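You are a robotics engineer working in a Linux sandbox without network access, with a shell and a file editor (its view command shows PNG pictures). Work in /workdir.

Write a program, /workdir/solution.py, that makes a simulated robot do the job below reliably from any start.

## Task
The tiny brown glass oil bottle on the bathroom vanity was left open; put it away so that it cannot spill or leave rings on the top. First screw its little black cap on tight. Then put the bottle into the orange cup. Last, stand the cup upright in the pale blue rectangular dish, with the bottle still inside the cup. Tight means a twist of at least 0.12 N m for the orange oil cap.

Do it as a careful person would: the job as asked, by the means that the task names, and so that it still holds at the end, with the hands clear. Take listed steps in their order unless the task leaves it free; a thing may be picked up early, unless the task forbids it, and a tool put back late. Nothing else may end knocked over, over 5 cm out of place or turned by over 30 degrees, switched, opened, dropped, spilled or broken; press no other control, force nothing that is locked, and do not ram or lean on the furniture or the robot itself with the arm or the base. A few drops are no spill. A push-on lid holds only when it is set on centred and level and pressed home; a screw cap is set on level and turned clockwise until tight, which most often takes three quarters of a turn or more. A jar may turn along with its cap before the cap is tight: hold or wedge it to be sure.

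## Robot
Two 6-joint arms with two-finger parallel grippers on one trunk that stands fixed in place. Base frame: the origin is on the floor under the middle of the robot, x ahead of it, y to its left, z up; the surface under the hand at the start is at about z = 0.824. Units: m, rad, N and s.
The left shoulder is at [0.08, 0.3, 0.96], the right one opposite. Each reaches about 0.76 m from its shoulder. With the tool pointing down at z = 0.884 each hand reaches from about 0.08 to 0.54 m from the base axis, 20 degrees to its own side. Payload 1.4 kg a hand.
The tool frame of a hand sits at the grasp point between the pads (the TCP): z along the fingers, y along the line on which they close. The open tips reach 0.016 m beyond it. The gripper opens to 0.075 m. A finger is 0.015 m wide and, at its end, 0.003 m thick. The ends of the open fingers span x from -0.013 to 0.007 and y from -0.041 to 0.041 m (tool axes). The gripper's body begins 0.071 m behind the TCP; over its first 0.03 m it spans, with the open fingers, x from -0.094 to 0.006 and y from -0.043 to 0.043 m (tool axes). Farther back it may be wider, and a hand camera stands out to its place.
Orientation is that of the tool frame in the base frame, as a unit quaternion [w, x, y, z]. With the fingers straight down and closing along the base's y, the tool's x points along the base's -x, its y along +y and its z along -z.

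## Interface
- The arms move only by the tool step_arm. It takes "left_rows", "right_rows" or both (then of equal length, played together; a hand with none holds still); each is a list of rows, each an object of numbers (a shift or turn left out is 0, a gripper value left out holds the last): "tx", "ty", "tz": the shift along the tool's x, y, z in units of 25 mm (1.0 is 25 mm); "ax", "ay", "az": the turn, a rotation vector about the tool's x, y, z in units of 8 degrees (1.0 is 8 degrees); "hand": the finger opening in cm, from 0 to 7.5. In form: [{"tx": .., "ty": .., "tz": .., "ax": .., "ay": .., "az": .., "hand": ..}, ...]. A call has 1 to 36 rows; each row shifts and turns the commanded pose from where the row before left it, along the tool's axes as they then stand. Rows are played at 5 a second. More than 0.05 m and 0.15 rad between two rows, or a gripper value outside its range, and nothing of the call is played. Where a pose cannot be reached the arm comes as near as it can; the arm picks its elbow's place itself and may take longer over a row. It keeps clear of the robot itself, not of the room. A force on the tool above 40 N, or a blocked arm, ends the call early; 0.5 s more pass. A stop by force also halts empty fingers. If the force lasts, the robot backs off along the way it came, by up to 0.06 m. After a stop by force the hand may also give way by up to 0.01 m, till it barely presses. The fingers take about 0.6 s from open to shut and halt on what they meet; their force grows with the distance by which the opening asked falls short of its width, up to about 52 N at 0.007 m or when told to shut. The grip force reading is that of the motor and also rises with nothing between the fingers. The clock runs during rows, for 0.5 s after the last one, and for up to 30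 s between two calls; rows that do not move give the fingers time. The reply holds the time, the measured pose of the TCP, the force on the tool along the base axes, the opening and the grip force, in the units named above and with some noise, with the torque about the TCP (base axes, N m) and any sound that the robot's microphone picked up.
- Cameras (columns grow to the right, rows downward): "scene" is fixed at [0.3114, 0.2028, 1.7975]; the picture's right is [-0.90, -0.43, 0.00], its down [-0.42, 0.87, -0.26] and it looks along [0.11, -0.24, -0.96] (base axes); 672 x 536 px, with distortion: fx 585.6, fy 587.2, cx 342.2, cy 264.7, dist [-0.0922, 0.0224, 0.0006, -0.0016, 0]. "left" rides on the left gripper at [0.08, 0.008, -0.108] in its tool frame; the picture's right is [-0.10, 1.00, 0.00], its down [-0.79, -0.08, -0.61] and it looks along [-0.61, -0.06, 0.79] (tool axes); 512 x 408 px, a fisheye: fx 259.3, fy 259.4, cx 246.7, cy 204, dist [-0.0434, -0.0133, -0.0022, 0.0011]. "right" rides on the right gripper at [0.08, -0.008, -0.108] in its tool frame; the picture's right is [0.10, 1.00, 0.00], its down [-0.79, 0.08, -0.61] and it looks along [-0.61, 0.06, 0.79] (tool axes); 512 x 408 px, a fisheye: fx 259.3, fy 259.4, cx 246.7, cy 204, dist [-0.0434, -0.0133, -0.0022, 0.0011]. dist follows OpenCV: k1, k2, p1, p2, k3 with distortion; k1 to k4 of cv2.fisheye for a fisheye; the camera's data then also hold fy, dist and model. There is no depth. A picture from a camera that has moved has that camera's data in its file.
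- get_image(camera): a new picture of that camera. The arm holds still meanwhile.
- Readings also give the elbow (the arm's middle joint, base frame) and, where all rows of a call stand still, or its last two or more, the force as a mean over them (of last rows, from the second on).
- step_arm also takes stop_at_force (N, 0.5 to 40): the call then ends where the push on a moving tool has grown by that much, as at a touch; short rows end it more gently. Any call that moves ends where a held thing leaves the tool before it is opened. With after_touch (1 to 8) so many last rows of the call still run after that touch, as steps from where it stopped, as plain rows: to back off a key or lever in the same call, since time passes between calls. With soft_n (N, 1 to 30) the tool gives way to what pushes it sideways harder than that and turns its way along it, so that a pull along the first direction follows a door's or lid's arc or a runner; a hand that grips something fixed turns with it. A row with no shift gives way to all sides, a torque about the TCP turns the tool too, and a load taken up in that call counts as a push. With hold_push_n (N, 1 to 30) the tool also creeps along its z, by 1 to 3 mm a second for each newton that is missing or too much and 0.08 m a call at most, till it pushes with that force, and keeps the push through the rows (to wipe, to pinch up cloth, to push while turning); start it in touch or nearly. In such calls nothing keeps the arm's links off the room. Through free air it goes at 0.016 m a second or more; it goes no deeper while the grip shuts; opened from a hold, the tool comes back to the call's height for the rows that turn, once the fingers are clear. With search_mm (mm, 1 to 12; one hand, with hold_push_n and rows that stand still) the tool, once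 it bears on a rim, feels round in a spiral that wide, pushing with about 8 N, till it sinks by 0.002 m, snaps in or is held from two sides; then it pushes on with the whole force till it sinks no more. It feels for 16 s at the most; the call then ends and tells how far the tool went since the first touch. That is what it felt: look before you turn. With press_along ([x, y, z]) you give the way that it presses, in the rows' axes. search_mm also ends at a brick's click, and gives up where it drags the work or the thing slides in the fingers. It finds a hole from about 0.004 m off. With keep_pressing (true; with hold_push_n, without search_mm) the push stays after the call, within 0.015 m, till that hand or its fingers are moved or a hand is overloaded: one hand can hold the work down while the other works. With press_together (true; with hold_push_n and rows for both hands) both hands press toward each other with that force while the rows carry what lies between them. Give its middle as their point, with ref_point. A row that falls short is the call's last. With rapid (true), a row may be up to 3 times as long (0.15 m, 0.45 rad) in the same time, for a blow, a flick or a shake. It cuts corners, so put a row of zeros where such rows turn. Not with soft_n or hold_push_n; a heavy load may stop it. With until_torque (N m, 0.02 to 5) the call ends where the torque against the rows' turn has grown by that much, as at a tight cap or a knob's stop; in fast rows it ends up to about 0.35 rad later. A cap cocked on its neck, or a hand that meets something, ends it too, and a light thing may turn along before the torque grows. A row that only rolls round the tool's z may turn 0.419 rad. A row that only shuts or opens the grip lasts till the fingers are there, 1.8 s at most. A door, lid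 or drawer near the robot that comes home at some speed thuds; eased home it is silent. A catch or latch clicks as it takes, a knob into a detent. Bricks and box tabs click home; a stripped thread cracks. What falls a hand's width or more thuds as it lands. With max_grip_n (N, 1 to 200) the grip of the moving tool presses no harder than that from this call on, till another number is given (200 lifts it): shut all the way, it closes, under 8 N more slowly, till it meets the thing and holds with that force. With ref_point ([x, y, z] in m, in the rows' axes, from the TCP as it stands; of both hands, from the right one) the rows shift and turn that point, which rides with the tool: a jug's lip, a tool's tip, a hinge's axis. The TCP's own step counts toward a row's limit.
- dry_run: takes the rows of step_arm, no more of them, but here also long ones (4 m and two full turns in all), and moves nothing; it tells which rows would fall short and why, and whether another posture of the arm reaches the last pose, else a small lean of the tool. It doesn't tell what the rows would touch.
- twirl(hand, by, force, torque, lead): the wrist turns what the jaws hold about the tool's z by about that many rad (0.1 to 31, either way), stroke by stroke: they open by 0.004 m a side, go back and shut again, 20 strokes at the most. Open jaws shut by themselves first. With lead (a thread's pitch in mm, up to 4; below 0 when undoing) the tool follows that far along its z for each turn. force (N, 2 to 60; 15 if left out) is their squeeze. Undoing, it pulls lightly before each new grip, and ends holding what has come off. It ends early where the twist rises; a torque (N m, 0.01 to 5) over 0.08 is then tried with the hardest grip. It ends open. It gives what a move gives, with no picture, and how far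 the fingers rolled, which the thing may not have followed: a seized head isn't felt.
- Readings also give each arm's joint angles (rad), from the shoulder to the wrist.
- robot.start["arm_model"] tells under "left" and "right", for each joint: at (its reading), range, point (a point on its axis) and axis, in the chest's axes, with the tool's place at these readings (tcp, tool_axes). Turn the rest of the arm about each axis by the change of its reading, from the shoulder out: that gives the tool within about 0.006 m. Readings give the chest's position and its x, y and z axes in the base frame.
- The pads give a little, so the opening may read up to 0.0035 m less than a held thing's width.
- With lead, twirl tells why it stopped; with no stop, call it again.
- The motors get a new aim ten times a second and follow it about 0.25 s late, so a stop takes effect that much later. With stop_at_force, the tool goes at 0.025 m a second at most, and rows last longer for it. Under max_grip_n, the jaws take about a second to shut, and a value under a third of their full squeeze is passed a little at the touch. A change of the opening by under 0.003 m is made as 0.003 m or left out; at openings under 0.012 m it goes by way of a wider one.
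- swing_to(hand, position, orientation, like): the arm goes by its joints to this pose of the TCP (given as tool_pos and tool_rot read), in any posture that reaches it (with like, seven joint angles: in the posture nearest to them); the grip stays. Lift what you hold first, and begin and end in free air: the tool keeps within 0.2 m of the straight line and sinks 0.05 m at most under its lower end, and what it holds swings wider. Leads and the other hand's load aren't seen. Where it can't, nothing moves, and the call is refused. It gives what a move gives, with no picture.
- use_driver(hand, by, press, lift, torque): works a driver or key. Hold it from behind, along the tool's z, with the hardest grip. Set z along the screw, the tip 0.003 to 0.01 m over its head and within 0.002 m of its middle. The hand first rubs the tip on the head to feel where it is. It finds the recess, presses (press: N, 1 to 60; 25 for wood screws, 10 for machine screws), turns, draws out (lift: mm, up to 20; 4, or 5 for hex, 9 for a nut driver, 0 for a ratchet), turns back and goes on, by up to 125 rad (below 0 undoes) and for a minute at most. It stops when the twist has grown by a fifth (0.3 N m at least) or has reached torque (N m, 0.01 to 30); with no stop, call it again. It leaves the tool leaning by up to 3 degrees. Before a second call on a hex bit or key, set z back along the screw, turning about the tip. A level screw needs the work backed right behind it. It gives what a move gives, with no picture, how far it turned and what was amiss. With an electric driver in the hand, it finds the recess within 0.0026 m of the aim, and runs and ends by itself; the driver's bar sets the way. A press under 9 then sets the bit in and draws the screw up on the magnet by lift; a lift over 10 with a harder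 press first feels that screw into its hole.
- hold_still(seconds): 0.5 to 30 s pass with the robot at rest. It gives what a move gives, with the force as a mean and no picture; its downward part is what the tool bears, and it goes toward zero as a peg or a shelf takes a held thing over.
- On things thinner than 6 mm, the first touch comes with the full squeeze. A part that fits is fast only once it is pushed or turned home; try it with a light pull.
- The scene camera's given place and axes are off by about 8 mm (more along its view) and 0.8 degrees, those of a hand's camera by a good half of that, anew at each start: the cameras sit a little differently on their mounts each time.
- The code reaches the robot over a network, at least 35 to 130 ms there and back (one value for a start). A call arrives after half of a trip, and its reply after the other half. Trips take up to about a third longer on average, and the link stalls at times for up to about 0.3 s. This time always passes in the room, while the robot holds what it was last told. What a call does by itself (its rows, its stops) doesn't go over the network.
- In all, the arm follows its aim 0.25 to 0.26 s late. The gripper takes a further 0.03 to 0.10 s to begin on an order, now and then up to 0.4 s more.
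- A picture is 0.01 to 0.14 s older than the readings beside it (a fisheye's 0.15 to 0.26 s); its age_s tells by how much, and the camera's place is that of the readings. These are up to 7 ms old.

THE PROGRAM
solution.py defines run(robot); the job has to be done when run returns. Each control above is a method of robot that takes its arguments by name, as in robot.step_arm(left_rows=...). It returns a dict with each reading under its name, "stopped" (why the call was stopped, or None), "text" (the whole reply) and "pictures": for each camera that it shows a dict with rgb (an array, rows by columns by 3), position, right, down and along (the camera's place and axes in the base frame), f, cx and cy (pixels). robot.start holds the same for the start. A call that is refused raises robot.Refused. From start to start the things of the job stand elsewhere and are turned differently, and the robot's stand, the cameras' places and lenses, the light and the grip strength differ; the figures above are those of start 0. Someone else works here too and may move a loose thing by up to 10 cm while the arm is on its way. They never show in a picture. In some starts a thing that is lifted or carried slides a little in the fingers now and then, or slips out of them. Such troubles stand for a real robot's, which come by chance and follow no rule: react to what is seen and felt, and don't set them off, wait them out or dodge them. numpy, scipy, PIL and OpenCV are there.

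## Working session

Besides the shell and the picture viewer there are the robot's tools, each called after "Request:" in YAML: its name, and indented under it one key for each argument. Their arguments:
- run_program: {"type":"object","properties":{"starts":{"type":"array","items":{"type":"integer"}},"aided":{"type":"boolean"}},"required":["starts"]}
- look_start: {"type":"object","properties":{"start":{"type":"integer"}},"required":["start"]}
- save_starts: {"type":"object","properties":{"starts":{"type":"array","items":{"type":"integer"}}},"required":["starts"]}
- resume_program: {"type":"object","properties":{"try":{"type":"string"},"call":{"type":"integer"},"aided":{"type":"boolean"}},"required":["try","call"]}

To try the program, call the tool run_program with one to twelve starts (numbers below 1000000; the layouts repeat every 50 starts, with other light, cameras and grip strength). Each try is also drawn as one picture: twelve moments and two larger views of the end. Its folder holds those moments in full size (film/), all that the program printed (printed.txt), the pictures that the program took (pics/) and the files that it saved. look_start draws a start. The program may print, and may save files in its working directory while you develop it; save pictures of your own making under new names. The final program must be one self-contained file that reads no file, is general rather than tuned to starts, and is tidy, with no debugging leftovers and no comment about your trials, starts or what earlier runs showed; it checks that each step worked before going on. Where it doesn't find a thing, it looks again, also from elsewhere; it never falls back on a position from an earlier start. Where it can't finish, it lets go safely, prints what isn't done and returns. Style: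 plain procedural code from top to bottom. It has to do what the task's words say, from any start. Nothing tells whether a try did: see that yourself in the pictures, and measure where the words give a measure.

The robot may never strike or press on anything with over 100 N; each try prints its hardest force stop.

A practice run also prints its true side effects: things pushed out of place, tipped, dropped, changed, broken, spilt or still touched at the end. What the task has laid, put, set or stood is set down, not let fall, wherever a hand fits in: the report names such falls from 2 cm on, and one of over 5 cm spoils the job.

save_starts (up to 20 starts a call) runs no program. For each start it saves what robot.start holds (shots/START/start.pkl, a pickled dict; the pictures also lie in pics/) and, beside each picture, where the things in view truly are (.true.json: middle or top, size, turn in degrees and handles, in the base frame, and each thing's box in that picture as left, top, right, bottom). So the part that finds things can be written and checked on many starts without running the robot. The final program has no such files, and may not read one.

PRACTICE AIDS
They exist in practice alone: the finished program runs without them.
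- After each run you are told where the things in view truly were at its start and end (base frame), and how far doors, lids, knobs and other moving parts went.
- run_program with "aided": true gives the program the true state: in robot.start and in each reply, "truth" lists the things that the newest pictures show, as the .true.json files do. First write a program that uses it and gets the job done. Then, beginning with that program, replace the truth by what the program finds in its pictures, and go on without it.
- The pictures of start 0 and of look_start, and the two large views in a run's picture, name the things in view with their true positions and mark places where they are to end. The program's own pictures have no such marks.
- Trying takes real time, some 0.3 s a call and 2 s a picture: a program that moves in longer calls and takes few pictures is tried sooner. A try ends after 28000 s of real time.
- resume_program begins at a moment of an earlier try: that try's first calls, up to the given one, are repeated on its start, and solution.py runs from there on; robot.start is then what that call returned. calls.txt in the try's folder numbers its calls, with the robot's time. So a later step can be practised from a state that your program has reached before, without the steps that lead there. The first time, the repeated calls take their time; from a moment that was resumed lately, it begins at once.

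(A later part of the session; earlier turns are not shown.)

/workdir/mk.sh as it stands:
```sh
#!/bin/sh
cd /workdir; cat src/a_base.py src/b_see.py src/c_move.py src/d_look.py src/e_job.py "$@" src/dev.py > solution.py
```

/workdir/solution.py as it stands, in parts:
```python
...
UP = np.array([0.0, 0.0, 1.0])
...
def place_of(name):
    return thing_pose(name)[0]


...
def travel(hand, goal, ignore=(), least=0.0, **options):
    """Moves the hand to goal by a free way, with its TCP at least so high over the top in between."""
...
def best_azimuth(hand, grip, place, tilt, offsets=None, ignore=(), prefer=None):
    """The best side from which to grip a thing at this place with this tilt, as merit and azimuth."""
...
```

```bash
cd /workdir; cat src/b_see.py
```

```text
# ---------------------------------------------------------------- cameras

def stated_pose(picture):
    axes = np.array([picture["right"], picture["down"], picture["along"]]).T
    return np.array(picture["position"]), Rotation.from_matrix(axes).as_matrix()


def camera_pose(view, x=None):
    name = view["camera"]
    v = value(("camera", name), x)
    pose = compose(tool_pose(name, x), S["mount"][name]) if name in HANDS else stated_pose(view)
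    return compose(pose, (v[:3], turn(v[3:])))


def bend(angle, k):
    a2 = angle * angle
    return angle * (1 + a2 * (k[0] + a2 * (k[1] + a2 * (k[2] + a2 * k[3]))))


def project(view, camera, points):
    """Pixels of points given in the frame in which the camera has this pose."""
    v, k = (points - camera[0]) @ camera[1], view["dist"]
    if view["model"] == "fisheye":
        r = np.hypot(v[..., 0], v[..., 1]) + 1e-12
        scale = bend(np.minimum(np.arctan2(r, v[..., 2]), 1.7), k) / r
        u, w = v[..., 0] * scale, v[..., 1] * scale
    else:
        depth = np.maximum(v[..., 2], 0.02)
        a, b = v[..., 0] / depth, v[..., 1] / depth
        r2 = np.minimum(a * a + b * b, 1.5)
        scale = 1 + r2 * (k[0] + r2 * (k[1] + r2 * k[4]))
        u = a * scale + 2 * k[2] * a * b + k[3] * (r2 + 2 * a * a)
        w = b * scale + k[2] * (r2 + 2 * b * b) + 2 * k[3] * a * b
    return np.stack([view["f"] * u + view["cx"], view["fy"] * w + view["cy"]], -1)


def fisheye_rays(view):
    """The line of sight of each pixel, in the camera's axes."""
    if view["camera"] not in S["rays"]:
        rows, columns = np.indices(view["lit"].shape)
        u, w = (columns - view["cx"]) / view["f"], (rows - view["cy"]) / view["fy"]
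        r, angles = np.hypot(u, w) + 1e-9, np.linspace(0, 1.5, 100)
        angle = np.interp(r, bend(angles, view["dist"]), angles)
        S["rays"][view["camera"]] = np.stack([u / r * np.sin(angle), w / r * np.sin(angle), np.cos(angle)], -1)
    return S["rays"][view["camera"]]


def take_view(camera):
    """A new picture, with its colours set against those of the vanity's top."""
    view = dict(S["robot"].get_image(camera=camera)["pictures"][camera], camera=camera)
    if camera in HANDS:
        S["read"][camera] = compose(stated_pose(view), inverse(S["mount"][camera]))
    view["raw"] = np.asarray(view["rgb"], np.float32)
    view["lit"] = cv2.erode((cv2.blur(view["raw"].max(2), (5, 5)) > 4).astype(np.uint8), np.ones((7, 7), np.uint8),
                            borderType=cv2.BORDER_CONSTANT, borderValue=0) > 0
    if camera not in S["white"]:
        S["white"][camera] = top_colour(view)
    view["colour"] = cv2.GaussianBlur(view["raw"], (0, 0), 0.6) / S["white"][camera]
    return view


def top_colour(view):
    """The tint of the bright, warm pixels, which are mostly the vanity's top."""
    pixels = cv2.blur(view["raw"], (5, 5))[::3, ::3].reshape(-1, 3)
    pixels = pixels[(pixels.max(1) < 250) & (pixels[:, 0] > 1.04 * pixels[:, 2])]
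    level = pixels.mean(1)
    colour = np.median(pixels[level > np.percentile(level, 80)], axis=0)
    return colour / colour.mean()


def sample(image, pixels):
    at = [pixels[..., 1], pixels[..., 0]]
    if image.ndim == 2:
        return map_coordinates(image, at, order=0)
    return np.stack([map_coordinates(image[..., c], at, order=1, mode="nearest") for c in range(3)], -1)


def ramp(v, low, high):
    return np.clip((v - low) / (high - low), 0, 1)


def likeness(name, colour):
    """How much a colour looks like that of this thing, from 0 to 1."""
    logs = np.log(colour + 10)
    red, yellow, level = logs[..., 0] - logs[..., 1], logs[..., 1] - logs[..., 2], colour.max(-1)
    if name == "cup":
        return ramp(red, 0.15, 0.3) * ramp(yellow, 0.2, 0.4) * ramp(level, 35, 65)
    if name == "dish":
        return ramp(-red, 0.03, 0.08) * ramp(-red - yellow, 0.08, 0.16) * ramp(level, 30, 60)
    if name == "bottle":
        return ramp(-level, -150, -110) * ramp(red, -0.1, 0.05)
    return ramp(-level, -180, -140) * ramp(-red, -0.35, -0.15)


def contrast(name, inside, outside):
    """How much these colours on either side of an edge look like the outline of this thing."""
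    if name == "cup":
        return likeness(name, inside) * (1 - likeness(name, outside))
    darker = np.log(outside.max(-1) + 10) - np.log(inside.max(-1) + 10)
    return likeness(name, inside) * ramp(darker, 0.15, 0.5)


# ---------------------------------------------------------------- outlines

def part_outline(corners, eye, step):
    """Points round the outline of a convex part seen from eye, and the way it runs at each."""
    forward = unit(corners.mean(0) - eye)
    across = unit(np.cross(forward, np.eye(3)[np.argmin(np.abs(forward))]))
    v = (corners - eye) @ np.array([across, np.cross(forward, across), forward]).T
    flat = v[:, :2] / np.maximum(v[:, 2:], 0.05 * np.linalg.norm(v, axis=1, keepdims=True))
    order = cv2.convexHull((flat * 1000).astype(np.float32), clockwise=False, returnPoints=False)[:, 0]
    order = np.r_[order, order[0]]
    lengths = np.arccos(np.clip((unit(v[order[1:]]) * unit(v[order[:-1]])).sum(1), -1, 1)) + 1e-9
    run = np.r_[0, np.cumsum(lengths)]
    at = np.linspace(0, run[-1], int(np.clip(run[-1] / step, 16, 240)), endpoint=False)
    points = np.stack([np.interp(at, run, corners[order, i]) for i in range(3)], 1)
    return points, unit(np.roll(points, -1, 0) - np.roll(points, 1, 0))


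def pixels_and_normals(view, camera, points, ways):
    pixels = project(view, camera, points)
    run = unit(project(view, camera, points + ways * 1e-4) - pixels)
    return pixels, np.stack([run[..., 1], -run[..., 0]], -1)


def shape_outline(view, camera, parts):
    """The outline of a shape in its own frame, in which the camera has this pose."""
    outlines = [part_outline(part, camera[0], 1.5 / view["f"]) for part in parts]
    if len(parts) > 1:
        polygons = [project(view, camera, points).astype(np.float32) for points, _ in outlines]
        for i, (points, ways) in enumerate(outlines):
            free = [all(cv2.pointPolygonTest(other, (float(u), float(v)), True) < -0.5
                        for j, other in enumerate(polygons) if j != i) for u, v in polygons[i]]
            outlines[i] = points[free], ways[free]
    return np.vstack([o[0] for o in outlines]), np.vstack([o[1] for o in outlines])


def finger_outline(hand):
    points, ways = [], []
    for side in (-1, 1):
        edge = (FINGER_EDGE + [0, opening(hand) / 2, 0]) * [1, side, 1]
        for a, b, n in zip(edge, edge[1:], (8, 10, 3, 2, 14, 14)):
            points += [a + (b - a) * (i + 0.5) / n for i in range(n)]
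            ways += [unit(b - a) * side] * n
    return np.array(points), np.array(ways)


def outline_of(view, name, camera, most=1000):
    """Points on the outline, the way it runs there and how far each can be trusted."""
    if name == "fingers":
        points, ways = finger_outline(view["camera"])
    else:
        points, ways = shape_outline(view, camera, S["shape"][name])
    keep = slice(None, None, max(1, len(points) // most))
    trust = np.where((points[:, 2] < LABEL_TOP) & (name == "bottle"), 0.2, 1.0)
    return points[keep], ways[keep], trust[keep]


def paint(view, camera, parts):
    mask = np.zeros(view["lit"].shape, np.uint8)
    for part in parts:
        if ((part - camera[0]) @ camera[1][:, 2]).max() > 0.01:
            pixels = project(view, camera, part_outline(part, camera[0], 0.02)[0])
            cv2.fillPoly(mask, [np.round(np.clip(pixels, -2000, 2000)).astype(np.int32)], 1)
    return mask


def grown(mask, by):
    return cv2.dilate(mask, cv2.getStructuringElement(cv2.MORPH_ELLIPSE, (2 * by + 1, 2 * by + 1))) > 0


def covered(view, x=None):
    """The pixels that the hands cover, or the vanity's edge for a camera that hangs below it."""
    camera, mask = camera_pose(view, x), ~view["lit"]
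    for hand in HANDS:
        own = hand == view["camera"]
        parts = hand_shape(opening(hand))[:8 if own else None]
        mask = mask | grown(paint(view, compose(inverse(tool_pose(hand, x)), camera), parts), 2 if own else 4)
        if view["camera"] == "scene":
            joints = S["stance"][hand]["points"]
            block = slab([((-45, 45), (-45, 45), z) for z in (-45, 45)])
            mask = mask | (paint(view, camera, [np.vstack([a + block, b + block]) for a, b in zip(joints, joints[1:])]) > 0)
    below = TOP + 4 * MM - camera[0][2]
    if below > 0:
        eye, axes = compose(inverse(S["vanity"]), camera)
        rays = fisheye_rays(view) @ axes.T
        crossing = eye[:2] + rays[..., :2] * below / np.maximum(rays[..., 2:], 1e-3)
        mask = mask | (rays[..., 2] < 0) | (crossing.min(-1) > -4 * MM)
    return mask


def clear_pixels(view, name, x=None, cover=None):
    """Where the outline of this thing, or of the fingers, can show."""
    camera = camera_pose(view, x)
    hidden = ~view["lit"] if name == "fingers" else covered(view, x) if cover is None else cover
    for other in S["known"] - {name}:
        pose = thing_pose(other, x)
        if other == "cup" and name in S["known"]:
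            place = thing_pose(name, x)[0]
            if flat_distance(place, camera[0]) < flat_distance(pose[0], camera[0]) - radius("cup"):
                continue
        hidden = hidden | grown(paint(view, compose(inverse(pose), camera), S["shape"][other]), 2)
    return (~hidden).astype(np.uint8)


def seen_from(view, name, x=None):
    """The camera's pose in the frame of a thing, or in that of its own tool for the fingers."""
    frame = tool_pose(view["camera"], x) if name == "fingers" else thing_pose(name, x)
    return compose(inverse(frame), camera_pose(view, x))


def pixel_slopes(view, camera, points):
    """How the pixels of these points move as the camera shifts and turns."""
    pixels = project(view, camera, points)
    return np.stack([(project(view, (camera[0] + e[:3], turn(e[3:]) @ camera[1]), points) - pixels) / 1e-6
                     for e in np.eye(6) * 1e-6], -1)


def outline_score(view, name, pixels, normals, trust, clear, least_visible=0.3):
    """The share of the visible outline that the picture bears out."""
    gap = normals * (2.5 if name == "cup" else 1.8)
    weight = sample(clear, pixels) * trust
    fits = contrast(name, sample(view["colour"], pixels - gap), sample(view["colour"], pixels + gap))
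    return (fits * weight).sum(-1) / np.maximum(weight.sum(-1), least_visible * trust.sum())


def find_edges(view, name, pixels, normals, reach):
    """How far along each normal the thing's edge lies, and how sure that is."""
    steps = np.arange(-reach - 2, reach + 2.01, 0.5)
    along = pixels[:, None] + normals[:, None] * steps[:, None]
    raw, colour = sample(view["raw"], along), sample(view["colour"], along)
    slope = np.linalg.norm(raw[:, 2:] - raw[:, :-2], axis=2)
    fits = contrast(name, colour[:, :-8], colour[:, 8:])
    best = np.argmax(slope[:, 3:-3] * fits * np.exp(-0.5 * (steps[4:-4] / reach) ** 2), axis=1)
    rows = np.arange(len(best))
    near = best[:, None] + np.arange(7)
    peak = slope[rows, best + 3]
    weights = np.maximum(slope[rows[:, None], near] - 0.3 * peak[:, None], 0) + 1e-9
    return (weights * steps[near + 1]).sum(1) / weights.sum(1), fits[rows, best] * ramp(peak, 4, 25)


def rough_match(view, name, J, x, P):
    """Slides the outline over the picture, as far as it is in doubt, and pulls x to the best fit."""
    camera, clear = seen_from(view, name, x), clear_pixels(view, name, x)
    points, ways, trust = outline_of(view, name, camera, 60)
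    pixels, normals = pixels_and_normals(view, camera, points, ways)
    moves = pixel_slopes(view, camera, points) @ J
    middle = pixels - pixels.mean(0)
    H = np.vstack([moves.mean(0), np.einsum("ij,ijk->k", middle, moves) / (middle ** 2).sum()])
    spread = np.sqrt(np.diag(H @ P @ H.T))
    size = np.sqrt((middle ** 2).sum(1).mean())
    spans = np.minimum(3.5 * spread * [1, 1, size] + [3, 3, 0], [60, 60, 0.25 * size])
    grids = [np.arange(-(span // 1.5), span // 1.5 + 1) * 1.5 for span in spans]
    tries = np.stack(np.meshgrid(*grids), -1).reshape(-1, 3) / [1, 1, size]
    scores = np.concatenate([outline_score(view, name, pixels + part[:, None, :2] + middle * part[:, None, 2:],
                                           normals, trust, clear)
                             for part in np.array_split(tries, len(tries) // 3000 + 1)])
    scores -= 0.006 * ((tries / (spread + [1, 1, 1 / size])) ** 2).sum(1)
    if scores.max() < 0.25:
        return x, P
    gain = P @ H.T @ np.linalg.inv(H @ P @ H.T + np.diag([1.0, 1.0, 2 / size ** 2]))
    return x + gain @ tries[np.argmax(scores)], P - gain @ H @ P


def fit_outlines(view, names, J):
    """The belief that best explains the edges of these things; how well each fits, and how much of it shows."""
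    x, P, n = S["x"], S["P"], len(S["x"])
    for name in names:
        x, P = rough_match(view, name, J[name], x, P)
    slack = np.tile([0.25, 0.2, 0.2] if view["camera"] in HANDS else [0.6, 1.0, 1.0], len(names))
    prior = np.diag(np.r_[np.zeros(n), slack ** -2.0])
    prior[:n, :n] = np.linalg.inv(S["P"])
    state, mean = np.r_[x, 0 * slack], np.r_[S["x"], 0 * slack]
    for reach in (4, 3, 2, 2):
        cover = covered(view, state[:n])
        rows, offsets, weights, shares = [], [], [], []
        for i, name in enumerate(names):
            camera = seen_from(view, name, state[:n])
            points, ways, trust = outline_of(view, name, camera)
            pixels, normals = pixels_and_normals(view, camera, points, ways)
            visible = trust * sample(clear_pixels(view, name, state[:n], cover), pixels)
            offset, sure = find_edges(view, name, pixels, normals, reach)
            A = np.zeros((len(points), len(state)))
            A[:, :n] = np.einsum("ij,ijk->ik", normals, pixel_slopes(view, camera, points)) @ J[name]
            A[:, n + 3 * i:n + 3 * i + 3] = np.c_[np.ones(len(points)), normals]
            rows.append(A)
            offsets.append(offset - A[:, n:] @ state[n:])
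            weights.append(visible * sure ** 2 * min(0.5, 40 / len(points)) / 0.35 ** 2)
            shares.append((visible / trust.sum(), sure))
        A, offset, weight = np.vstack(rows), np.concatenate(offsets), np.concatenate(weights)
        step = np.zeros(len(state))
        for tolerance in (0.6, 0.4, 0.3, 0.3, 0.3):
            w = weight / (1 + ((offset - A @ step) / (tolerance * reach)) ** 2) ** 2
            information = prior + A.T @ (A * w[:, None])
            step = np.linalg.solve(information, A.T @ (w * offset) - prior @ (state - mean))
        state = state + step
    fits = {}
    for name, A, offset, (visible, sure) in zip(names, rows, offsets, shares):
        good = visible * (sure > 0.3) * (np.abs(offset - A @ step) < 1.0)
        fits[name] = good.sum() / (visible.sum() + 1e-9), visible.sum()
    return state[:n], np.linalg.inv(information)[:n, :n], fits


LEAST_FIT = {"fingers": 0.3, "cup": 0.5, "bottle": 0.4, "cap": 0.55}


def share_in_view(view, name):
    camera = seen_from(view, name)
    points, _, trust = outline_of(view, name, camera)
    return np.average(sample(clear_pixels(view, name), project(view, camera, points)), weights=trust)


def study(view):
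    """Corrects the belief by one picture. For each thing in view it tells whether it is where it was thought."""
    names = ["fingers"] if view["camera"] in HANDS else []
    names += [name for name in ("cup", "bottle", "cap") if name in S["known"] and share_in_view(view, name) > 0.25]
    J = {name: slopes(lambda x: seen_from(view, name, x)) for name in names}
    found = {}
    while names:
        x, P, fits = fit_outlines(view, names, J)
        worst = min(names, key=lambda name: fits[name][0] / LEAST_FIT[name] * (fits[name][1] > 0.2))
        if fits[worst][0] >= LEAST_FIT[worst] and fits[worst][1] > 0.2:
            S["x"], S["P"] = x, (P + P.T) / 2
            break
        if fits[worst][1] > 0.2:
            found[worst] = False
        names.remove(worst)
    found.update({name: True for name in names})
    return found


# ---------------------------------------------------------------- finding things
# The vanity's frame lies on its near right corner, with x into the top and y along the front edge.

def grid(xs, ys, z=0.0):
    x, y = np.meshgrid(xs, ys, indexing="ij")
    return np.stack([x, y, np.full_like(x, z)], -1)


def best_edge(view, origin, angles, offsets, span):
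    """The straight line, given by its normal's bearing and its offset, with the bright top on its far side."""
    level = np.log(view["colour"].max(-1) + 10)
    bright, best = np.percentile(level, 90), (-1, 0, 0)
    for angle in angles:
        frame = origin, turn(UP * angle)
        seen = sample(level, project(view, camera_pose(view), apply(frame, grid(offsets, span))))
        step = (seen[4:] - seen[:-4]) * (seen[:-4] > 0)
        scores = (np.sqrt(ramp(step, 0.1, 1.0)) * ramp(seen[4:], bright - 0.45, bright - 0.25)).mean(1)
        best = max(best, (scores.max(), angle, offsets[2 + np.argmax(scores)]))
    return best


def find_vanity(view):
    ahead = np.array([0.5, 0, TOP])
    offsets, span = np.arange(-0.35, 0.15, 0.003), np.arange(-0.3, 0.3, 0.005)
    _, angle, _ = best_edge(view, ahead, np.arange(-90, 90, 1.5) * DEG, offsets, span)
    _, angle, offset = best_edge(view, ahead, angle + np.arange(-1.5, 1.6, 0.25) * DEG, offsets, span)
    front = ahead + heading(angle) * offset
    _, side, offset = best_edge(view, front, [angle + np.pi / 2], np.arange(-0.5, 0.1, 0.003), np.arange(-0.3, 0, 0.005))
    S["vanity"] = front + heading(side) * offset, turn(UP * angle)


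def on_ledge(points):
    """Whether these points lie over the part of the top that runs round the front and right of the basin."""
    x, y, _ = np.moveaxis(apply(inverse(S["vanity"]), points), -1, 0)
    return (x > 0) & (y > 0) & (y < 0.65) & (x < np.where(y < 0.14, 0.34, 0.16))


def search(view, name, near=None):
    """The place on the top where the outline of this thing fits the picture best, and how well."""
    camera, clear = camera_pose(view), clear_pixels(view, name)
    hints = grown((likeness(name, view["colour"]) > 0.4) * clear, 12 if name == "cup" else 3)
    offsets = grid(np.arange(-14, 15, 2), np.arange(-14, 15, 2)).reshape(-1, 3) * MM @ S["vanity"][1].T
    cells = apply(S["vanity"], grid(np.arange(0.015, 0.25, 0.03), np.arange(0.015, 0.65, 0.03))).reshape(-1, 3)
    if near is not None:
        cells = cells[np.linalg.norm(cells - near, axis=1) < 0.14]
    best, place = 0.0, None
    for cell in cells[on_ledge(cells)]:
        eye = shifted(camera, -cell)
        if sample(hints, project(view, eye, offsets + UP * 0.7 * height(name))).any():
            points, ways, trust = outline_of(view, name, eye, 40)
            pixels, normals = pixels_and_normals(view, eye, points + offsets[:, None], ways)
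            scores = outline_score(view, name, pixels, normals, trust, clear, 0.65)
            if scores.max() > best:
                best, place = scores.max(), cell + offsets[np.argmax(scores)]
    return place, best


def find_dish(view):
    """Lays a rectangle of the dish's size over the blue patch on the top. Tells whether it fits."""
    cell = 3 * MM
    points = apply(S["vanity"], grid(np.arange(-0.1, 0.45, cell), np.arange(-0.1, 0.7, cell), 0.8 * DISH[2]))
    pixels = project(view, camera_pose(view), points)
    clear = sample(clear_pixels(view, "dish"), pixels).astype(np.float32)
    blue = (clear * likeness("dish", sample(view["colour"], pixels))).astype(np.float32)
    around, best = grid(np.arange(-32, 33), np.arange(-32, 33)) * cell, (0, None)
    for angle in np.arange(0, np.pi, 5 * DEG):
        beyond = (np.abs(around @ turn(UP * angle))[..., :2] - DISH[:2]).max(-1)
        inside = ramp(-beyond, -cell / 2, cell / 2)
        rim = (1 - inside) * (beyond < 12 * MM)
        score = (cv2.filter2D(blue, -1, inside / inside.sum()) + 0.5 * cv2.filter2D(1 - clear, -1, inside / inside.sum())
                 - cv2.filter2D(blue, -1, rim / inside.sum())) * on_ledge(points)
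        score *= cv2.filter2D(clear, -1, inside / inside.sum()) > 0.55
        at = np.unravel_index(np.argmax(score), score.shape)
        if score[at] > best[0]:
            best = score[at], (points[at] * [1, 1, 0] + UP * TOP, S["vanity"][1] @ turn(UP * angle))
    if best[0] > 0.55:
        S["dish"] = best[1]
    return best[0]
```

```bash
cd /workdir; cat src/c_move.py src/d_look.py
```

```text
# ---------------------------------------------------------------- moving

class Trouble(Exception):
    """A step did not go as planned."""


def take_reply(reply):
    S["now"] = reply
    for hand in HANDS:
        S["read"][hand] = read_pose(hand)
        note_posture(hand)
    return reply


def play(hand, rows, **options):
    """Plays these rows. Tells why they ended early, if they did."""
    for i in range(0, len(rows), 36):
        reply = take_reply(S["robot"].step_arm(**{hand + "_rows": rows[i:i + 36]}, **options))
        if reply["stopped"] or "out of reach" in reply["text"]:
            S["aim"][hand] = read_pose(hand)
            return reply["stopped"] or "out of reach"
    return None


def command(hand, aims, step=0.025, swing=0.12, **options):
    """Leads the commanded pose through these aims, by so much a row at the most."""
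    rows, start = [], S["aim"][hand]
    for aim in aims:
        d = difference(aim, start)
        n = int(max(np.linalg.norm(d[:3]) / step, np.linalg.norm(d[3:]) / swing)) + 1
        for i in range(n):
            R = between(start, aim, i / n)[1]
            numbers = np.r_[d[:3] @ R / 0.025, d[3:] @ R / (8 * DEG)] / n
            rows.append(dict(zip(("tx", "ty", "tz", "ax", "ay", "az"), map(float, numbers))))
        start = aim
    S["aim"][hand] = start
    return play(hand, rows, **options)


def go(hand, *poses, **options):
    """Moves the tool through these true poses."""
    stop = command(hand, [as_read(hand, pose) for pose in poses], **options)
    if stop:
        raise Trouble(f"the {hand} hand was stopped on its way ({stop})")


def nudge(hand, shift, twist=(0, 0, 0)):
    aim = S["aim"][hand]
    stop = command(hand, [(aim[0] + shift, turn(twist) @ aim[1])], step=0.003)
    if stop:
        raise Trouble(f"the {hand} hand was stopped ({stop})")


def settle(hand, pose, within=1.5 * MM, tries=5):
    """Nudges the command against the joints' friction until the tool truly is at this pose."""
    for _ in range(tries):
        error = difference(pose, tool_pose(hand))
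        if np.linalg.norm(error[:3]) < within and np.linalg.norm(error[3:]) < 1 * DEG:
            break
        nudge(hand, 0.7 * error[:3], 0.6 * error[3:])


def set_fingers(hand, width, force=None):
    options = {} if force is None else {"max_grip_n": force}
    play(hand, [{"hand": float(np.clip(width, 0, 0.075) * 100)}, {}, {}], **options)


# ---------------------------------------------------------------- keeping clear

@functools.lru_cache
def hand_points(width_mm):
    """Points that fill the hand's shape at this opening, in tool axes."""
    points = []
    for part in hand_shape(width_mm * MM):
        block = part.reshape(2, 2, 2, 3)
        for axis in range(3):
            low, high = block.take([0], axis), block.take([1], axis)
            steps = np.linspace(0, 1, int(np.linalg.norm(high - low, axis=-1).max() / 0.012) + 2)
            block = np.concatenate([low + (high - low) * t for t in steps], axis)
        points.append(block.reshape(-1, 3))
    return np.vstack(points)


def hand_at(pose, width):
    return apply(pose, hand_points(round(width / MM)))


def least_gap(beyond):
    """The least distance to a convex body, given how far each point lies beyond each of its faces."""
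    return (np.linalg.norm(np.maximum(beyond, 0), axis=1) + np.minimum(beyond.max(1), 0)).min()


def gap_to_things(points, ignore=()):
    gaps = [least_gap(np.abs(apply(inverse(S["dish"]), points)) - DISH)] if S["dish"] and "dish" not in ignore else []
    for name in S["known"] - set(ignore):
        if not S["holder"][name] or name == "bottle":
            v = points - place_of(name)
            gaps.append(least_gap(np.c_[np.hypot(v[:, 0], v[:, 1]) - radius(name), v[:, 2] - height(name)]))
    return min(gaps + [1.0])


def clearance(hand, pose, width, ignore=(), partner=None):
    """How near the hand, at this pose and opening, comes to the vanity, the things and the other hand."""
    points, other = hand_at(pose, width), HANDS[hand == "left"]
    gap = gap_to_things(points, ignore)
    if S["vanity"]:
        behind_tips = points[hand_points(round(width / MM))[:, 2] < -0.02]
        gap = min(gap, least_gap(apply(inverse(S["vanity"]), behind_tips) * [-1, -1, 1]))
    partner = partner or (tool_pose(other), opening(other))
    if np.linalg.norm(partner[0][0] - pose[0]) < 0.4:
        gap = min(gap, cKDTree(hand_at(*partner)).query(points, distance_upper_bound=0.05)[0].min())
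    return min(gap, 0.05)


def passable(hand, path, ignore):
    """Whether the hand can follow this path and keep its distance from everything."""
    width = opening(hand)
    needed = min([0.015] + [clearance(hand, pose, width, ignore) - 2 * MM for pose in (path[0], path[-1])])
    for a, b in zip(path, path[1:]):
        d = difference(b, a)
        n = int(max(np.linalg.norm(d[:3]) / 0.015, np.linalg.norm(d[3:]) / 0.12)) + 1
        for i in range(1, n):
            pose = between(a, b, i / n)
            if clearance(hand, pose, width, ignore) < needed or i % 2 == 0 and not reachable(hand, pose):
                return False
    return all(reachable(hand, pose) for pose in path[1:-1])


def parked(hand):
    side = 1 if hand == "left" else -1
    return np.array([0.29 + 0.04 * side, 0.29 * side, TOP + 0.16]), leaning(-side * 10 * DEG, 20 * DEG)


def travel(hand, goal, ignore=(), least=0.0, **options):
    """Moves the hand to goal by a free way, with its TCP at least so high over the top in between."""
    start = tool_pose(hand)
    for via in ([], [parked(hand)]):
        for level in [least] + [level for level in (0.07, 0.1, 0.13, 0.16, 0.2) if level > least]:
            over_start, over_goal = ([shifted(pose, UP * (TOP + level - pose[0][2]))] if pose[0][2] < TOP + level else []
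                                     for pose in (start, goal))
            path = [start, *over_start, *via, *over_goal, goal]
            if passable(hand, path, ignore):
                return go(hand, *path[1:], **options)
    raise Trouble(f"the {hand} hand has no free way")


# ---------------------------------------------------------------- looking

def look(camera):
    """Corrects the belief by a new picture and seeks what is missing.

    Gives the things that it shows in their places, and those that it shows to have been moved.
    """
    view = take_view(camera)
    if camera == "scene" and not S["vanity"]:
        find_vanity(view)
    found, moved = study(view), set()
    for name in ("cup", "bottle", "cap"):
        if name in S["loose"] and not found.get(name) and (name in found or name not in S["known"]):
            old = place_of(name) if name in S["known"] else None
            S["known"].discard(name)
            place, score = search(view, name, old) if name != "cap" or "bottle" in S["known"] else (None, 0)
            if score > 0.6 and (old is None or flat_distance(place, old) > 4 * MM):
                stand_at(name, place, 0.03)
                found[name] = refine(view, name)
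                moved.add(name)
            elif old is not None:
                S["known"].add(name)
    if camera == "scene":
        old = S["dish"]
        if find_dish(view) > 0.55 and (not old or flat_distance(old[0], S["dish"][0]) > 0.012):
            moved.add("dish")
    return {name for name in found if found[name]}, moved


def refine(view, name):
    """Fits one newly found thing to the picture."""
    x, P, fits = fit_outlines(view, [name], {name: slopes(lambda x: seen_from(view, name, x))})
    if fits[name][0] < LEAST_FIT[name]:
        S["known"].discard(name)
        return False
    S["x"], S["P"] = x, (P + P.T) / 2
    return True


def view_from(hand, target, swing, tilt, distance):
    """Looks at a point with a hand's camera, from so far round from the line to the shoulder."""
    axes = leaning(bearing(target - shoulder(hand)) + swing * DEG, tilt * DEG)
    sight = axes @ turn([0, -0.4, 0]) @ UP
    for extra in (0, 0.03, 0.06, 0.1):
        pose = target - sight * (distance + extra) - axes @ S["mount"][hand][0], axes
        if reachable(hand, pose) and clearance(hand, pose, opening(hand)) > 0.035 and pose[0][2] > TOP + 0.08:
            travel(hand, pose)
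            return look(hand)[0]
    return set()


def park(hand):
    if np.linalg.norm(tool_pose(hand)[0] - parked(hand)[0]) > 0.02:
        travel(hand, parked(hand))


def locate(*names):
    """Makes sure that these things are found, looking from above and then along the top with the hands."""
    free = [hand for hand in HANDS if hand not in S["holder"].values()]
    for hand in free:
        park(hand)
    look("scene")
    for hand, along, swing, tilt in [("left", 0.45, 0, 25), ("left", 0.2, 0, 25), ("right", 0.12, 0, 20),
                                     ("left", 0.45, -25, 45), ("left", 0.25, 25, 45), ("right", 0.25, -20, 45)]:
        if hand in free and not S["known"].issuperset(names):
            view_from(hand, apply(S["vanity"], np.array([0.06, along, 0.02])), swing, tilt, 0.28)
            park(hand)
    for name in names:
        if name not in S["known"]:
            raise Trouble(f"the {name} is not to be seen standing on the top")


def survey():
    """Finds the things and looks at them from several sides, which also shows how far the arms are off."""
    for hand in HANDS:
        go(hand, shifted(tool_pose(hand), UP * 0.09), parked(hand))
    locate("cup", "bottle")
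    for hand, views in (("left", [("cup", 0, 25, 0.25), ("bottle", -8, 20, 0.24), ("cup", -15, 50, 0.24)]),
                        ("right", [("bottle", 0, 15, 0.22), ("bottle", -20, 40, 0.24), ("bottle", 8, 45, 0.2)])):
        for name, swing, tilt, distance in views:
            if name in S["known"]:
                view_from(hand, place_of(name) + UP * 0.03, swing, tilt, distance)
        park(hand)
    view = take_view("scene")
    find_vanity(view)
    find_dish(view)
```

```bash
cd /workdir; cat src/e_job.py exp/x4.py; cat src/dev.py 2>/dev/null || cat dev.py; cat tools/off.py
```

```text
# ---------------------------------------------------------------- taking and setting down
# A grip: its height on the thing, its depth beyond the TCP, the opening before it and the width it should meet.

GRIPS = {
    "cap": {"thing": "cap", "height": 12 * MM, "depth": 8 * MM, "open": 0.034, "width": 0.0182, "force": 30},
    "body": {"thing": "bottle", "height": 23 * MM, "depth": 5 * MM, "open": 0.054, "width": 0.027, "force": 35},
    "top": {"thing": "bottle", "height": 62 * MM, "depth": 8 * MM, "open": 0.034, "width": 0.0182, "force": 35},
    "cup": {"thing": "cup", "height": 70 * MM, "depth": 2 * MM, "open": 0.075, "width": 0.065, "force": 12},
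}


def grip_pose(grip, place, azimuth, tilt):
    return tool_at(place + UP * grip["height"], leaning(azimuth, tilt), grip["depth"])


def way_in(grip, azimuth):
    """Where the hand looks from before it closes in, and where it stops on the way, from the grip's pose."""
    if grip["thing"] == "cup":
        return [UP * 0.03 - heading(azimuth) * 0.06, UP * 0.008 - heading(azimuth) * 0.035]
    return [UP * 0.07, UP * 0.03] if grip is GRIPS["body"] else [UP * 0.05, UP * 0.018]


def room_for(hand, grip, place, azimuth, tilt, offsets=(), ignore=(), partner=None):
    """The clearance of a grip on a thing at this place, also at these offsets from it; negative if out of reach."""
    poses = [shifted(grip_pose(grip, place, azimuth, tilt), offset) for offset in [0 * UP, *offsets]]
    gap = min(clearance(hand, pose, grip["open"], (grip["thing"], *ignore), partner) for pose in poses)
    return gap if gap < 0 or all(reachable(hand, pose) for pose in poses[:2]) else -1.0


def best_azimuth(hand, grip, place, tilt, offsets=None, ignore=(), prefer=None):
    """The best side from which to grip a thing at this place with this tilt, as merit and azimuth."""
    radial = bearing(place - shoulder(hand))
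    prefer, best = radial if prefer is None else prefer, (-1.0, radial)
    for azimuth in sorted(radial + np.arange(-60, 61, 10) * DEG, key=lambda azimuth: abs(azimuth - prefer)):
        cost = 0.008 * abs(azimuth - prefer)
        if 0.025 - cost > best[0]:
            way = way_in(grip, azimuth) if offsets is None else offsets
            gap = room_for(hand, grip, place, azimuth, tilt, way, ignore)
            if gap > 0.008:
                best = max(best, (min(gap, 0.025) - cost, azimuth))
    return best


def plan_carry(hands, grip, goal, lift, tilts, ignore=()):
    """The hand, tilt and azimuths that suit both taking a thing and bringing it down at goal, or None."""
    plans = []
    for hand in hands:
        for tilt in np.array(tilts) * DEG:
            first, start = best_azimuth(hand, grip, place_of(grip["thing"]), tilt)
            if first > -1:
                second, end = best_azimuth(hand, grip, goal, tilt, [UP * lift], ignore)
                if second > -1:
                    plans.append((min(first, second) - 0.01 * tilt, hand, tilt, start, end))
    return max(plans)[1:] if plans else None


def take_up(hand, grip):
    """The thing now rides with the hand, whose fingers have drawn it to their middle."""
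    name = grip["thing"]
    S["loose"].discard(name)
    hand_over(name, hand)
    loosen(name, [0.7 * MM, 4 * MM, 0.7 * MM, 2 * DEG, 1 * DEG, 2 * DEG])
    foot, axes = local_pose(name)
    J = slopes(lambda x: local_pose(name, x))
    lean = np.cross(axes[:, 2], [0, 1, 0]) @ J[3:]
    learn(np.array([J[1] + grip["height"] * lean, lean]),
          -np.array([foot[1] + grip["height"] * axes[1, 2], axes[1, 2]]), [0.3 * MM, 0.4 * DEG])


def holds(hand, grip):
    return abs(opening(hand) - grip["width"]) < (0.008 if grip["thing"] == "cup" else 0.003)


def grasp(hand, grip, azimuth, tilt):
    """Closes in on a thing under the eye of the hand's camera and grips it."""
    name = grip["thing"]
    far, near = way_in(grip, azimuth)
    set_fingers(hand, grip["open"])
    travel(hand, shifted(grip_pose(grip, place_of(name), azimuth, tilt), far))
    seen, moved = look(hand)
    if moved or look("scene")[1] - {"dish"}:
        raise Trouble("something has been moved")
    if name not in seen:
        S["known"].discard(name)
        raise Trouble(f"the {name} is not where it was")
    for offset, step in ((near, 0.01), (0 * UP, 0.005)):
        pose = shifted(grip_pose(grip, place_of(name), azimuth, tilt), offset)
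        go(hand, pose, step=step)
        settle(hand, pose)
        if look(hand)[1]:
            raise Trouble("something has been moved")
    settle(hand, grip_pose(grip, place_of(name), azimuth, tilt))
    set_fingers(hand, 0, grip["force"])
    take_up(hand, grip)
    if not holds(hand, grip):
        raise Trouble(f"the fingers did not close on the {name}")


def bringing(name, place, azimuth, axis=UP):
    """The pose of the hand that holds a thing which puts it on this place, along this axis."""
    foot, axes = thing_pose(name)
    pose = turned_about(tool_pose(S["holder"][name]), foot, np.cross(axes[:, 2], axis))
    swing = (azimuth - bearing(pose[1][:, 2] - pose[1][:, 0]) + np.pi) % (2 * np.pi) - np.pi
    return shifted(turned_about(pose, foot, axis * swing), place - foot)


def lower(name, place, azimuth):
    """Lowers a held thing onto this place until it stands."""
    hand = S["holder"][name]
    go(hand, bringing(name, place + UP * 0.008, azimuth), step=0.008)
    levels = [place_of(name)[2]]
    while len(levels) < 14 and levels[-1] > place[2] - 0.004:
        if len(levels) > 2 and levels[-3] - levels[-1] < 1.2 * MM and levels[-1] < place[2] + 0.008:
            break
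        aside = (place - place_of(name)) * [1, 1, 0] * (levels[-1] > place[2] + 0.003)
        nudge(hand, 0.4 * aside - UP * 2.2 * MM)
        levels.append(place_of(name)[2])


def release(hand, grip, floor=TOP):
    """Opens the fingers on a thing that stands, and draws the hand back."""
    name, pose = grip["thing"], tool_pose(hand)
    place = place_of(name)
    set_fingers(hand, grip["open"])
    stand_at(name, place, 3 * MM, floor)
    S["loose"].add(name)
    far, near = way_in(grip, bearing(pose[1][:, 2] - pose[1][:, 0]))
    go(hand, shifted(pose, near), shifted(pose, far), step=0.008)


def rel():
    r=compose(inverse(thing_pose('bottle')),thing_pose('cap')); T=DEV['truth']
    print('   rel',r[0]*1e3,'tilt',r[1][:2,2]/DEG,'bottle tilt',thing_pose('bottle')[1][:2,2]/DEG,'TRUE',(np.array(T['cap']['centre'])-T['bottle']['centre'])*1e3+[0,0,21.5])
def run(robot):
    begin(robot); S['loose']={'cup','bottle','cap'}
    survey(); locate('cap'); print(S['vanity'][0], apply(inverse(S['vanity']),place_of('bottle')))
    G=GRIPS['body']
    for az in (15,10,5,0,-5,-10,-15):
        gap=room_for('right',G,place_of('bottle'),az*DEG,75*DEG,way_in(G,az*DEG)); print(az,gap)
        if gap>.012: break
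    grasp('right',G,az*DEG,75*DEG); look('right'); st('right'); tr()
    C=GRIPS['cap']; h='left'
    for tilt in np.arange(25,60,5)*DEG:
        m,a=best_azimuth(h,C,place_of('cap'),tilt); print(tilt/DEG,m,a/DEG)
        if m>.005: break
    grasp(h,C,a,tilt); st(h); tr()
    go(h,shifted(tool_pose(h),UP*.025),step=.008); look(h)
    a=(az-40)*DEG
    neck=lambda up,off=0*UP:bringing('cap',apply(thing_pose('bottle'),UP*(NECK_TOP+up))+off,a,thing_pose('bottle')[1][:,2])
    travel(h,neck(.03),least=.13); look(h); look('right'); rel()
    go(h,neck(.008),step=.005); settle(h,neck(.008)); look(h); look('right'); rel()
    off=np.array([.002,.001,0])*(DEV.get('off',1))
    settle(h,neck(.004,off),.0008); rel(); st(h)
    down=list(map(float,-UP@read_pose(h)[1]))
    print(play(h,[{}]*5,hold_push_n=6,search_mm=5,press_along=down)); rel(); st(h); st('right'); tr()
    S['aim'][h]=read_pose(h)
    look(h); look('right'); rel()
    a0=a
    for k in range(12):
        p0=tool_pose(h); c=thing_pose('cap') if k==0 else thing_pose('bottle'); off=S['aim'][h][0]-read_pose(h)[0]
        for d in (15,30,45,60):
            stop=command(h,[shifted(as_read(h,turned_about(p0,c[0],-c[1][:,2]*d*DEG)),-UP*.002)],swing=.05,until_torque=.15); 
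            if d in(30,60) or stop: st(h,f'a{d}'); tr()
            if stop: break
        st('right')
        set_fingers(h,.03); tr()
        if k==0: hand_over('cap','right')
        g=lambda a:tool_at(apply(thing_pose('bottle'),UP*.064),leaning(a,tilt),.008)
        if stop and DEV.get('stops'): break
        if stop: DEV['stops']=1
        go(h,g(a0-30*DEG),g(a0)); settle(h,g(a0)); set_fingers(h,0,40); st(h,'gripped'); tr()
    go(h,shifted(tool_pose(h),UP*.05),step=.008); look(h); look('right'); rel()
    release('right',G); look('right'); tr()


# ======== DEV ONLY
import pickle as _pk, time as _time, traceback as _tb
np.set_printoptions(precision=2,suppress=True,linewidth=220)
DEV={'log':[],'truth':{},'n':0,'save':True}
TN={'orange oil cap':'cap','orange oil bottle':'bottle','orange cup':'cup','soap dish':'dish'}
class _Rec:
    def __init__(s,r): s.r=r; s.start=r.start; s.Refused=r.Refused; DEV['log']=[('start',{},r.start)]; DEV['truth']={}; DEV['n']=0; DEV['stops']=0; s.note(r.start)
    def note(s,r):
        for t in r.get('truth',[]) or []:
            if t['name'] in TN: DEV['truth'][TN[t['name']]]=t
    def __getattr__(s,name):
        def f(**k):
            r=getattr(s.r,name)(**k); s.note(r)
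            if 'truth' in r: r=dict(r,truth=[t for t in r['truth'] if t['name'] in TN])
            DEV['log'].append((name,k,r))
            if name!='dry_run':
                ex=[l for l in r.get('text','').split('\n') if not l.startswith(('time','left_','right_','chest','taken','left joints allow','right joints allow'))]
                if r.get('stopped') or ex: print('   !!',len(DEV['log'])-1,name,ex)
            return r
        return f
def overlay(view,sc=2):
    im=cv2.resize(np.asarray(view['rgb'])[...,::-1].copy(),None,fx=sc,fy=sc,interpolation=cv2.INTER_CUBIC)
    for name in (['fingers'] if view['camera'] in HANDS else [])+sorted(S['known']):
        cam=seen_from(view,name); px=project(view,cam,outline_of(view,name,cam)[0]); vis=sample(clear_pixels(view,name),px)
        for u,v in zip(px,vis):
            x,y=((u+.5)*sc-.5).round().astype(int)
            if 0<=x<im.shape[1] and 0<=y<im.shape[0]: im[y,x]=(0,255,0) if v else (255,0,255)
    return im
_fit=fit_outlines
def fit_outlines(view,names,J):
    o=_fit(view,names,J); view.setdefault('fits',{}).update(o[2]); return o
def terr(name):
    t=DEV['truth'].get(name)
    if not t or name not in S['known']: return ''
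    p,R=thing_pose(name); c=p+R[:,2]*{'cap':.008,'bottle':.0295,'cup':.0425}[name]
    return f"{name}{((c-t['centre'])*1e3).round(1)}t{np.degrees(np.arccos(R[2,2])):.0f}/{t['tilt']}"
_study=study
def study(view):
    t=_time.process_time(); o=_study(view); DEV['n']+=1
    print(f" pic{DEV['n']} {view['camera']}",' '.join(f"{k}:{v[0]:.2f}/{v[1]:.2f}"+('' if o.get(k) else '!') for k,v in view.get('fits',{}).items()),'|',' '.join(terr(n) for n in SHAPES),f'{_time.process_time()-t:.1f}s')
    if DEV['save']: cv2.imwrite(f"o{DEV['n']:03d}.jpg",overlay(view),[cv2.IMWRITE_JPEG_QUALITY,92])
    return o
_search=search
def search(view,name,near=None):
    o=_search(view,name,near); print('   search',view['camera'],name,None if o[0] is None else o[0]*1e3,round(o[1],2)); return o
def tr(tag=''):
    T=DEV['truth']; print('  T',tag,S['now']['time'],' '.join(f"{n}{[round(v*1e3) for v in T[n]['centre']]}y{T[n]['yaw']:.0f}t{T[n]['tilt']}" for n in('cap','bottle','cup') if n in T))
def st(h,tag=''):
    n=S['now']; print('  ',tag,h,'p',tool_pose(h)[0]*1e3,'lag',difference(S['aim'][h],read_pose(h))*np.r_[[1e3]*3,[57.3]*3],'F',n[h+'_wrist_force'],'T',n[h+'_ft_torque'],'w',n[h+'_width'],n[h+'_finger_force'])
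_run=run
def run(robot):
    try: _run(_Rec(robot))
    finally: _pk.dump(DEV['log'],open('log.pkl','wb'))
import pickle,sys,json,time
exec(''.join(open('/workdir/src/'+f).read() for f in ('a_base.py','b_see.py','c_move.py')))
np.set_printoptions(precision=1,suppress=True,linewidth=200)
sys.path.insert(0,'/workdir/tools'); from mont import mont
TN={'orange oil cap':'cap','orange oil bottle':'bottle','orange cup':'cup','soap dish':'dish'}
class Fake:
    def __init__(s,k):
        s.start=pickle.load(open(f'/workdir/shots/{k}/start.pkl','rb')); s.truth={}
        for c in('scene','left','right'):
            for t in json.load(open(f'/workdir/shots/{k}/pics/000_{c}.true.json'))['things']:
                if t['name'] in TN: s.truth[TN[t['name']]]=t
    def get_image(s,camera): return s.start
```

```bash
cd /workdir; python - <<'E'
s=open('exp/x4.py').read()
s=s.replace("m,a=best_azimuth(h,C,place_of('cap'),tilt); print","m,a=best_azimuth(h,C,place_of('cap'),tilt,[UP*.125,UP*.05]); print")
s=s.replace("travel(h,neck(.03),least=.13)","travel(h,neck(.03),least=.12)")
open('exp/x4.py','w').write(s)
E
./mk.sh exp/x4.py; python -c "import ast;ast.parse(open('solution.py').read())"
```

```text
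(no output)
```

Request:
run_program:
  starts: [12]
  aided: true

```text
start 12: the program crashed; ended at 92 s after 67 calls; force stops 0; side effects: orange oil is still touched; orange oil/cap is still touched; picture: runs/010_start12/film.png
truly, at the start (base frame, m): orange oil bottle middle [0.388, -0.002, 0.858], turned 43.0 degrees; orange cup middle [0.503, 0.081, 0.872], turned -47.0 degrees; soap dish middle [0.45, -0.136, 0.839], turned 46.0 degrees; curling iron middle [0.508, -0.355, 0.843], turned -45.0 degrees; hair dryer cord middle [0.432, -0.401, 0.927]; coil hair tie middle [0.401, -0.394, 0.974], turned 35.0 degrees; curling iron clamp middle [0.542, -0.389, 0.861], turned to -0.0 degrees (shut 0.0, open 20.0); curling iron cord middle [0.525, -0.306, 0.719]; water spray trigger middle [0.607, -0.275, 0.96], turned to -0.0 degrees (shut 0.0, open 22.0); fuchsia lipstick middle [0.378, -0.449, 0.995], turned -45.0 degrees; glass ring dish middle [0.453, -0.445, 0.985], turned -45.0 degrees; water spray bottle middle [0.636, -0.291, 0.917], turned -120.0 degrees; fuchsia lipstick cap middle [0.378, -0.449, 1.02], turned -45.0 degrees; orange oil cap middle [0.643, 0.205, 0.837], turned -45.0 degrees; coil hair tie middle [0.393, -0.495, 0.974], turned -5.0 degrees; toilet flush lever middle [0.439, -0.482, 0.728], turned to -0.0 degrees (shut 0.0, open 32.0)
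truly, at the end (base frame, m): orange oil bottle middle [0.388, -0.004, 0.859], turned 42.0 degrees; orange cup middle [0.503, 0.081, 0.872], turned -47.0 degrees; soap dish middle [0.45, -0.136, 0.839], turned 46.0 degrees; orange oil cap middle [0.411, -0.015, 0.913], turned -59.0 degrees; curling iron switch middle [0.465, -0.312, 0.866], slid to 0.0 (shut 0.0, open 0.012); water spray trigger middle [0.607, -0.275, 0.96], turned to -0.0 degrees (shut 0.0, open 22.0); sink stopper middle [0.704, -0.022, 0.711], slid to 0.0 (shut 0.0, open 0.006); curling iron cord middle [0.525, -0.306, 0.719]; curling iron middle [0.508, -0.355, 0.843], turned -45.0 degrees; water spray bottle middle [0.636, -0.291, 0.917], turned -120.0 degrees; coil hair tie middle [0.401, -0.394, 0.974], turned 35.0 degrees; hair dryer cord middle [0.432, -0.401, 0.927]; beard wash bottle middle [0.716, -0.26, 0.899], turned -155.0 degrees; cold sink handle middle [0.776, -0.162, 0.888], turned to 0.0 degrees (shut 0.0, open 70.0); curling iron clamp middle [0.542, -0.389, 0.861], turned to -0.0 degrees (shut 0.0, open 20.0); glass ring dish middle [0.453, -0.445, 0.985], turned -45.0 degrees
truly, parts that move: curling iron clamp turns from 0 (shut) to 20 (open) degrees: -0 at the start, -0 to -0 on the way, -0 at the end; water spray trigger turns from 0 (shut) to 22 (open) degrees: -0 at the start, -0 to -0 on the way, -0 at the end; toilet flush lever turns from 0 (shut) to 32 (open) degrees: -0 at the start, -0 to -0 on the way, -0 at the end; curling iron switch slides from 0 (shut) to 12 (open) mm: 0 at the start, 0 to 0 on the way, 0 at the end; black claw clip jaw turns from 0 (shut) to 45 (open) degrees: -0 at the start, -0 to -0 on the way, -0 at the end; hair dryer switch slides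 from 0 (shut) to 18 (open) mm: 0 at the start, 0 to 0 on the way, 0 at the end; sink stopper slides from 0 (shut) to 6 (open) mm: 0 at the start, 0 to 0 on the way, 0 at the end; beard wash pump slides from 0 (shut) to 14 (open) mm: -0 at the start, -0 to -0 on the way, -0 at the end

 pic15 scene cup:0.71/1.00 bottle:0.97/0.27 | cap[-3.1 -2.9 -0.2]t0/0 bottle[-2.6 -1.8 -1.2]t0/0 cup[-3.4 -2.6 -0.3]t0/0 0.1s
 pic16 left fingers:0.86/1.00 cap:1.00/0.71 | cap[-3.5 -2.9 -0.2]t0/0 bottle[-2.8 -1.8 -1.1]t0/0 cup[-3.7 -2.6 -0.3]t0/0 0.1s
 pic17 left fingers:0.88/1.00 cap:1.00/0.69 | cap[-3.8 -2.7 -0.2]t0/0 bottle[-2.9 -1.7 -1.1]t0/0 cup[-3.9 -2.4 -0.3]t0/0 0.1s
    left p [633.75 202.96 846.21] lag [-0.88 -0.62 -6.55 -0.05  0.67  0.02] F [-5.9, 0.9, 0.6] T [0.04, -0.03, -0.01] w 0.0178 29.0
  T  66.0 cap[643, 205, 837]y-45t0 bottle[388, -2, 859]y43t0 cup[503, 81, 872]y-47t0
 pic18 left fingers:0.73/0.84 cap:1.00/0.51 | cap[-3.7 -3.2  1.6]t2/2 bottle[-2.8 -1.8 -1.1]t0/0 cup[-3.7 -2.5 -0.3]t0/0 0.1s
 pic19 left fingers:0.33/0.77 cup:0.96/1.00 bottle:0.93/0.33 | cap[-5.  -0.7  2.2]t1/0 bottle[-3.1 -1.9 -1. ]t0/0 cup[-4.  -2.4 -0.3]t0/0 0.1s
 pic20 right fingers:0.50/0.49 cup:1.00/0.27 bottle:0.87/0.44 | cap[-5.  -0.7  2.2]t1/0 bottle[-4.3 -1.8 -0.3]t0/0 cup[-4.1 -2.4 -0.3]t0/0 0.3s
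   rel [ 1.15  0.89 90.  ] tilt [ 0.61 -0.61] bottle tilt [0.04 0.28] TRUE [ 2.   0.  87.5]
 pic21 left fingers:0.37/0.77 cup:0.96/1.00 | cap[-5.8 -1.3  1.5]t4/5 bottle[-3.  -1.  -1.1]t0/0 cup[-4.2 -2.1 -0.3]t0/0 0.1s
 pic22 right fingers:0.58/0.44 cup:1.00/0.28 bottle:0.72/0.28 | cap[-5.8 -1.3  1.5]t4/5 bottle[-4.2 -1.  -0.4]t0/0 cup[-4.2 -2.1 -0.3]t0/0 0.2s
   rel [13.64 -5.59 83.46] tilt [-3.36  2.53] bottle tilt [0.16 0.03] TRUE [15.  -5.  81.5]
   !! 67 step_arm ['stops so far: 1', 'stopped in row 5 (left hand): the arm was blocked (hand on the other arm); the commanded pose is now the measured one']
Traceback (most recent call last):
  File "solution.py", line 1230, in run
    try: _run(_Rec(robot))
         ~~~~^^^^^^^^^^^^^
  File "solution.py", line 1156, in run
    settle(h,neck(.004,off),.0008); rel(); st(h)
    ~~~~~~^^^^^^^^^^^^^^^^^^^^^^^^
  File "solution.py", line 829, in settle
    nudge(hand, 0.7 * error[:3], 0.6 * error[3:])
    ~~~~~^^^^^^^^^^^^^^^^^^^^^^^^^^^^^^^^^^^^^^^^
  File "solution.py", line 820, in nudge
    raise Trouble(f"the {hand} hand was stopped ({stop})")
<run_path>.Trouble: the left hand was stopped (stopped in row 5 (left hand): the arm was blocked (hand on the other arm); the commanded pose is now the measured one)
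```

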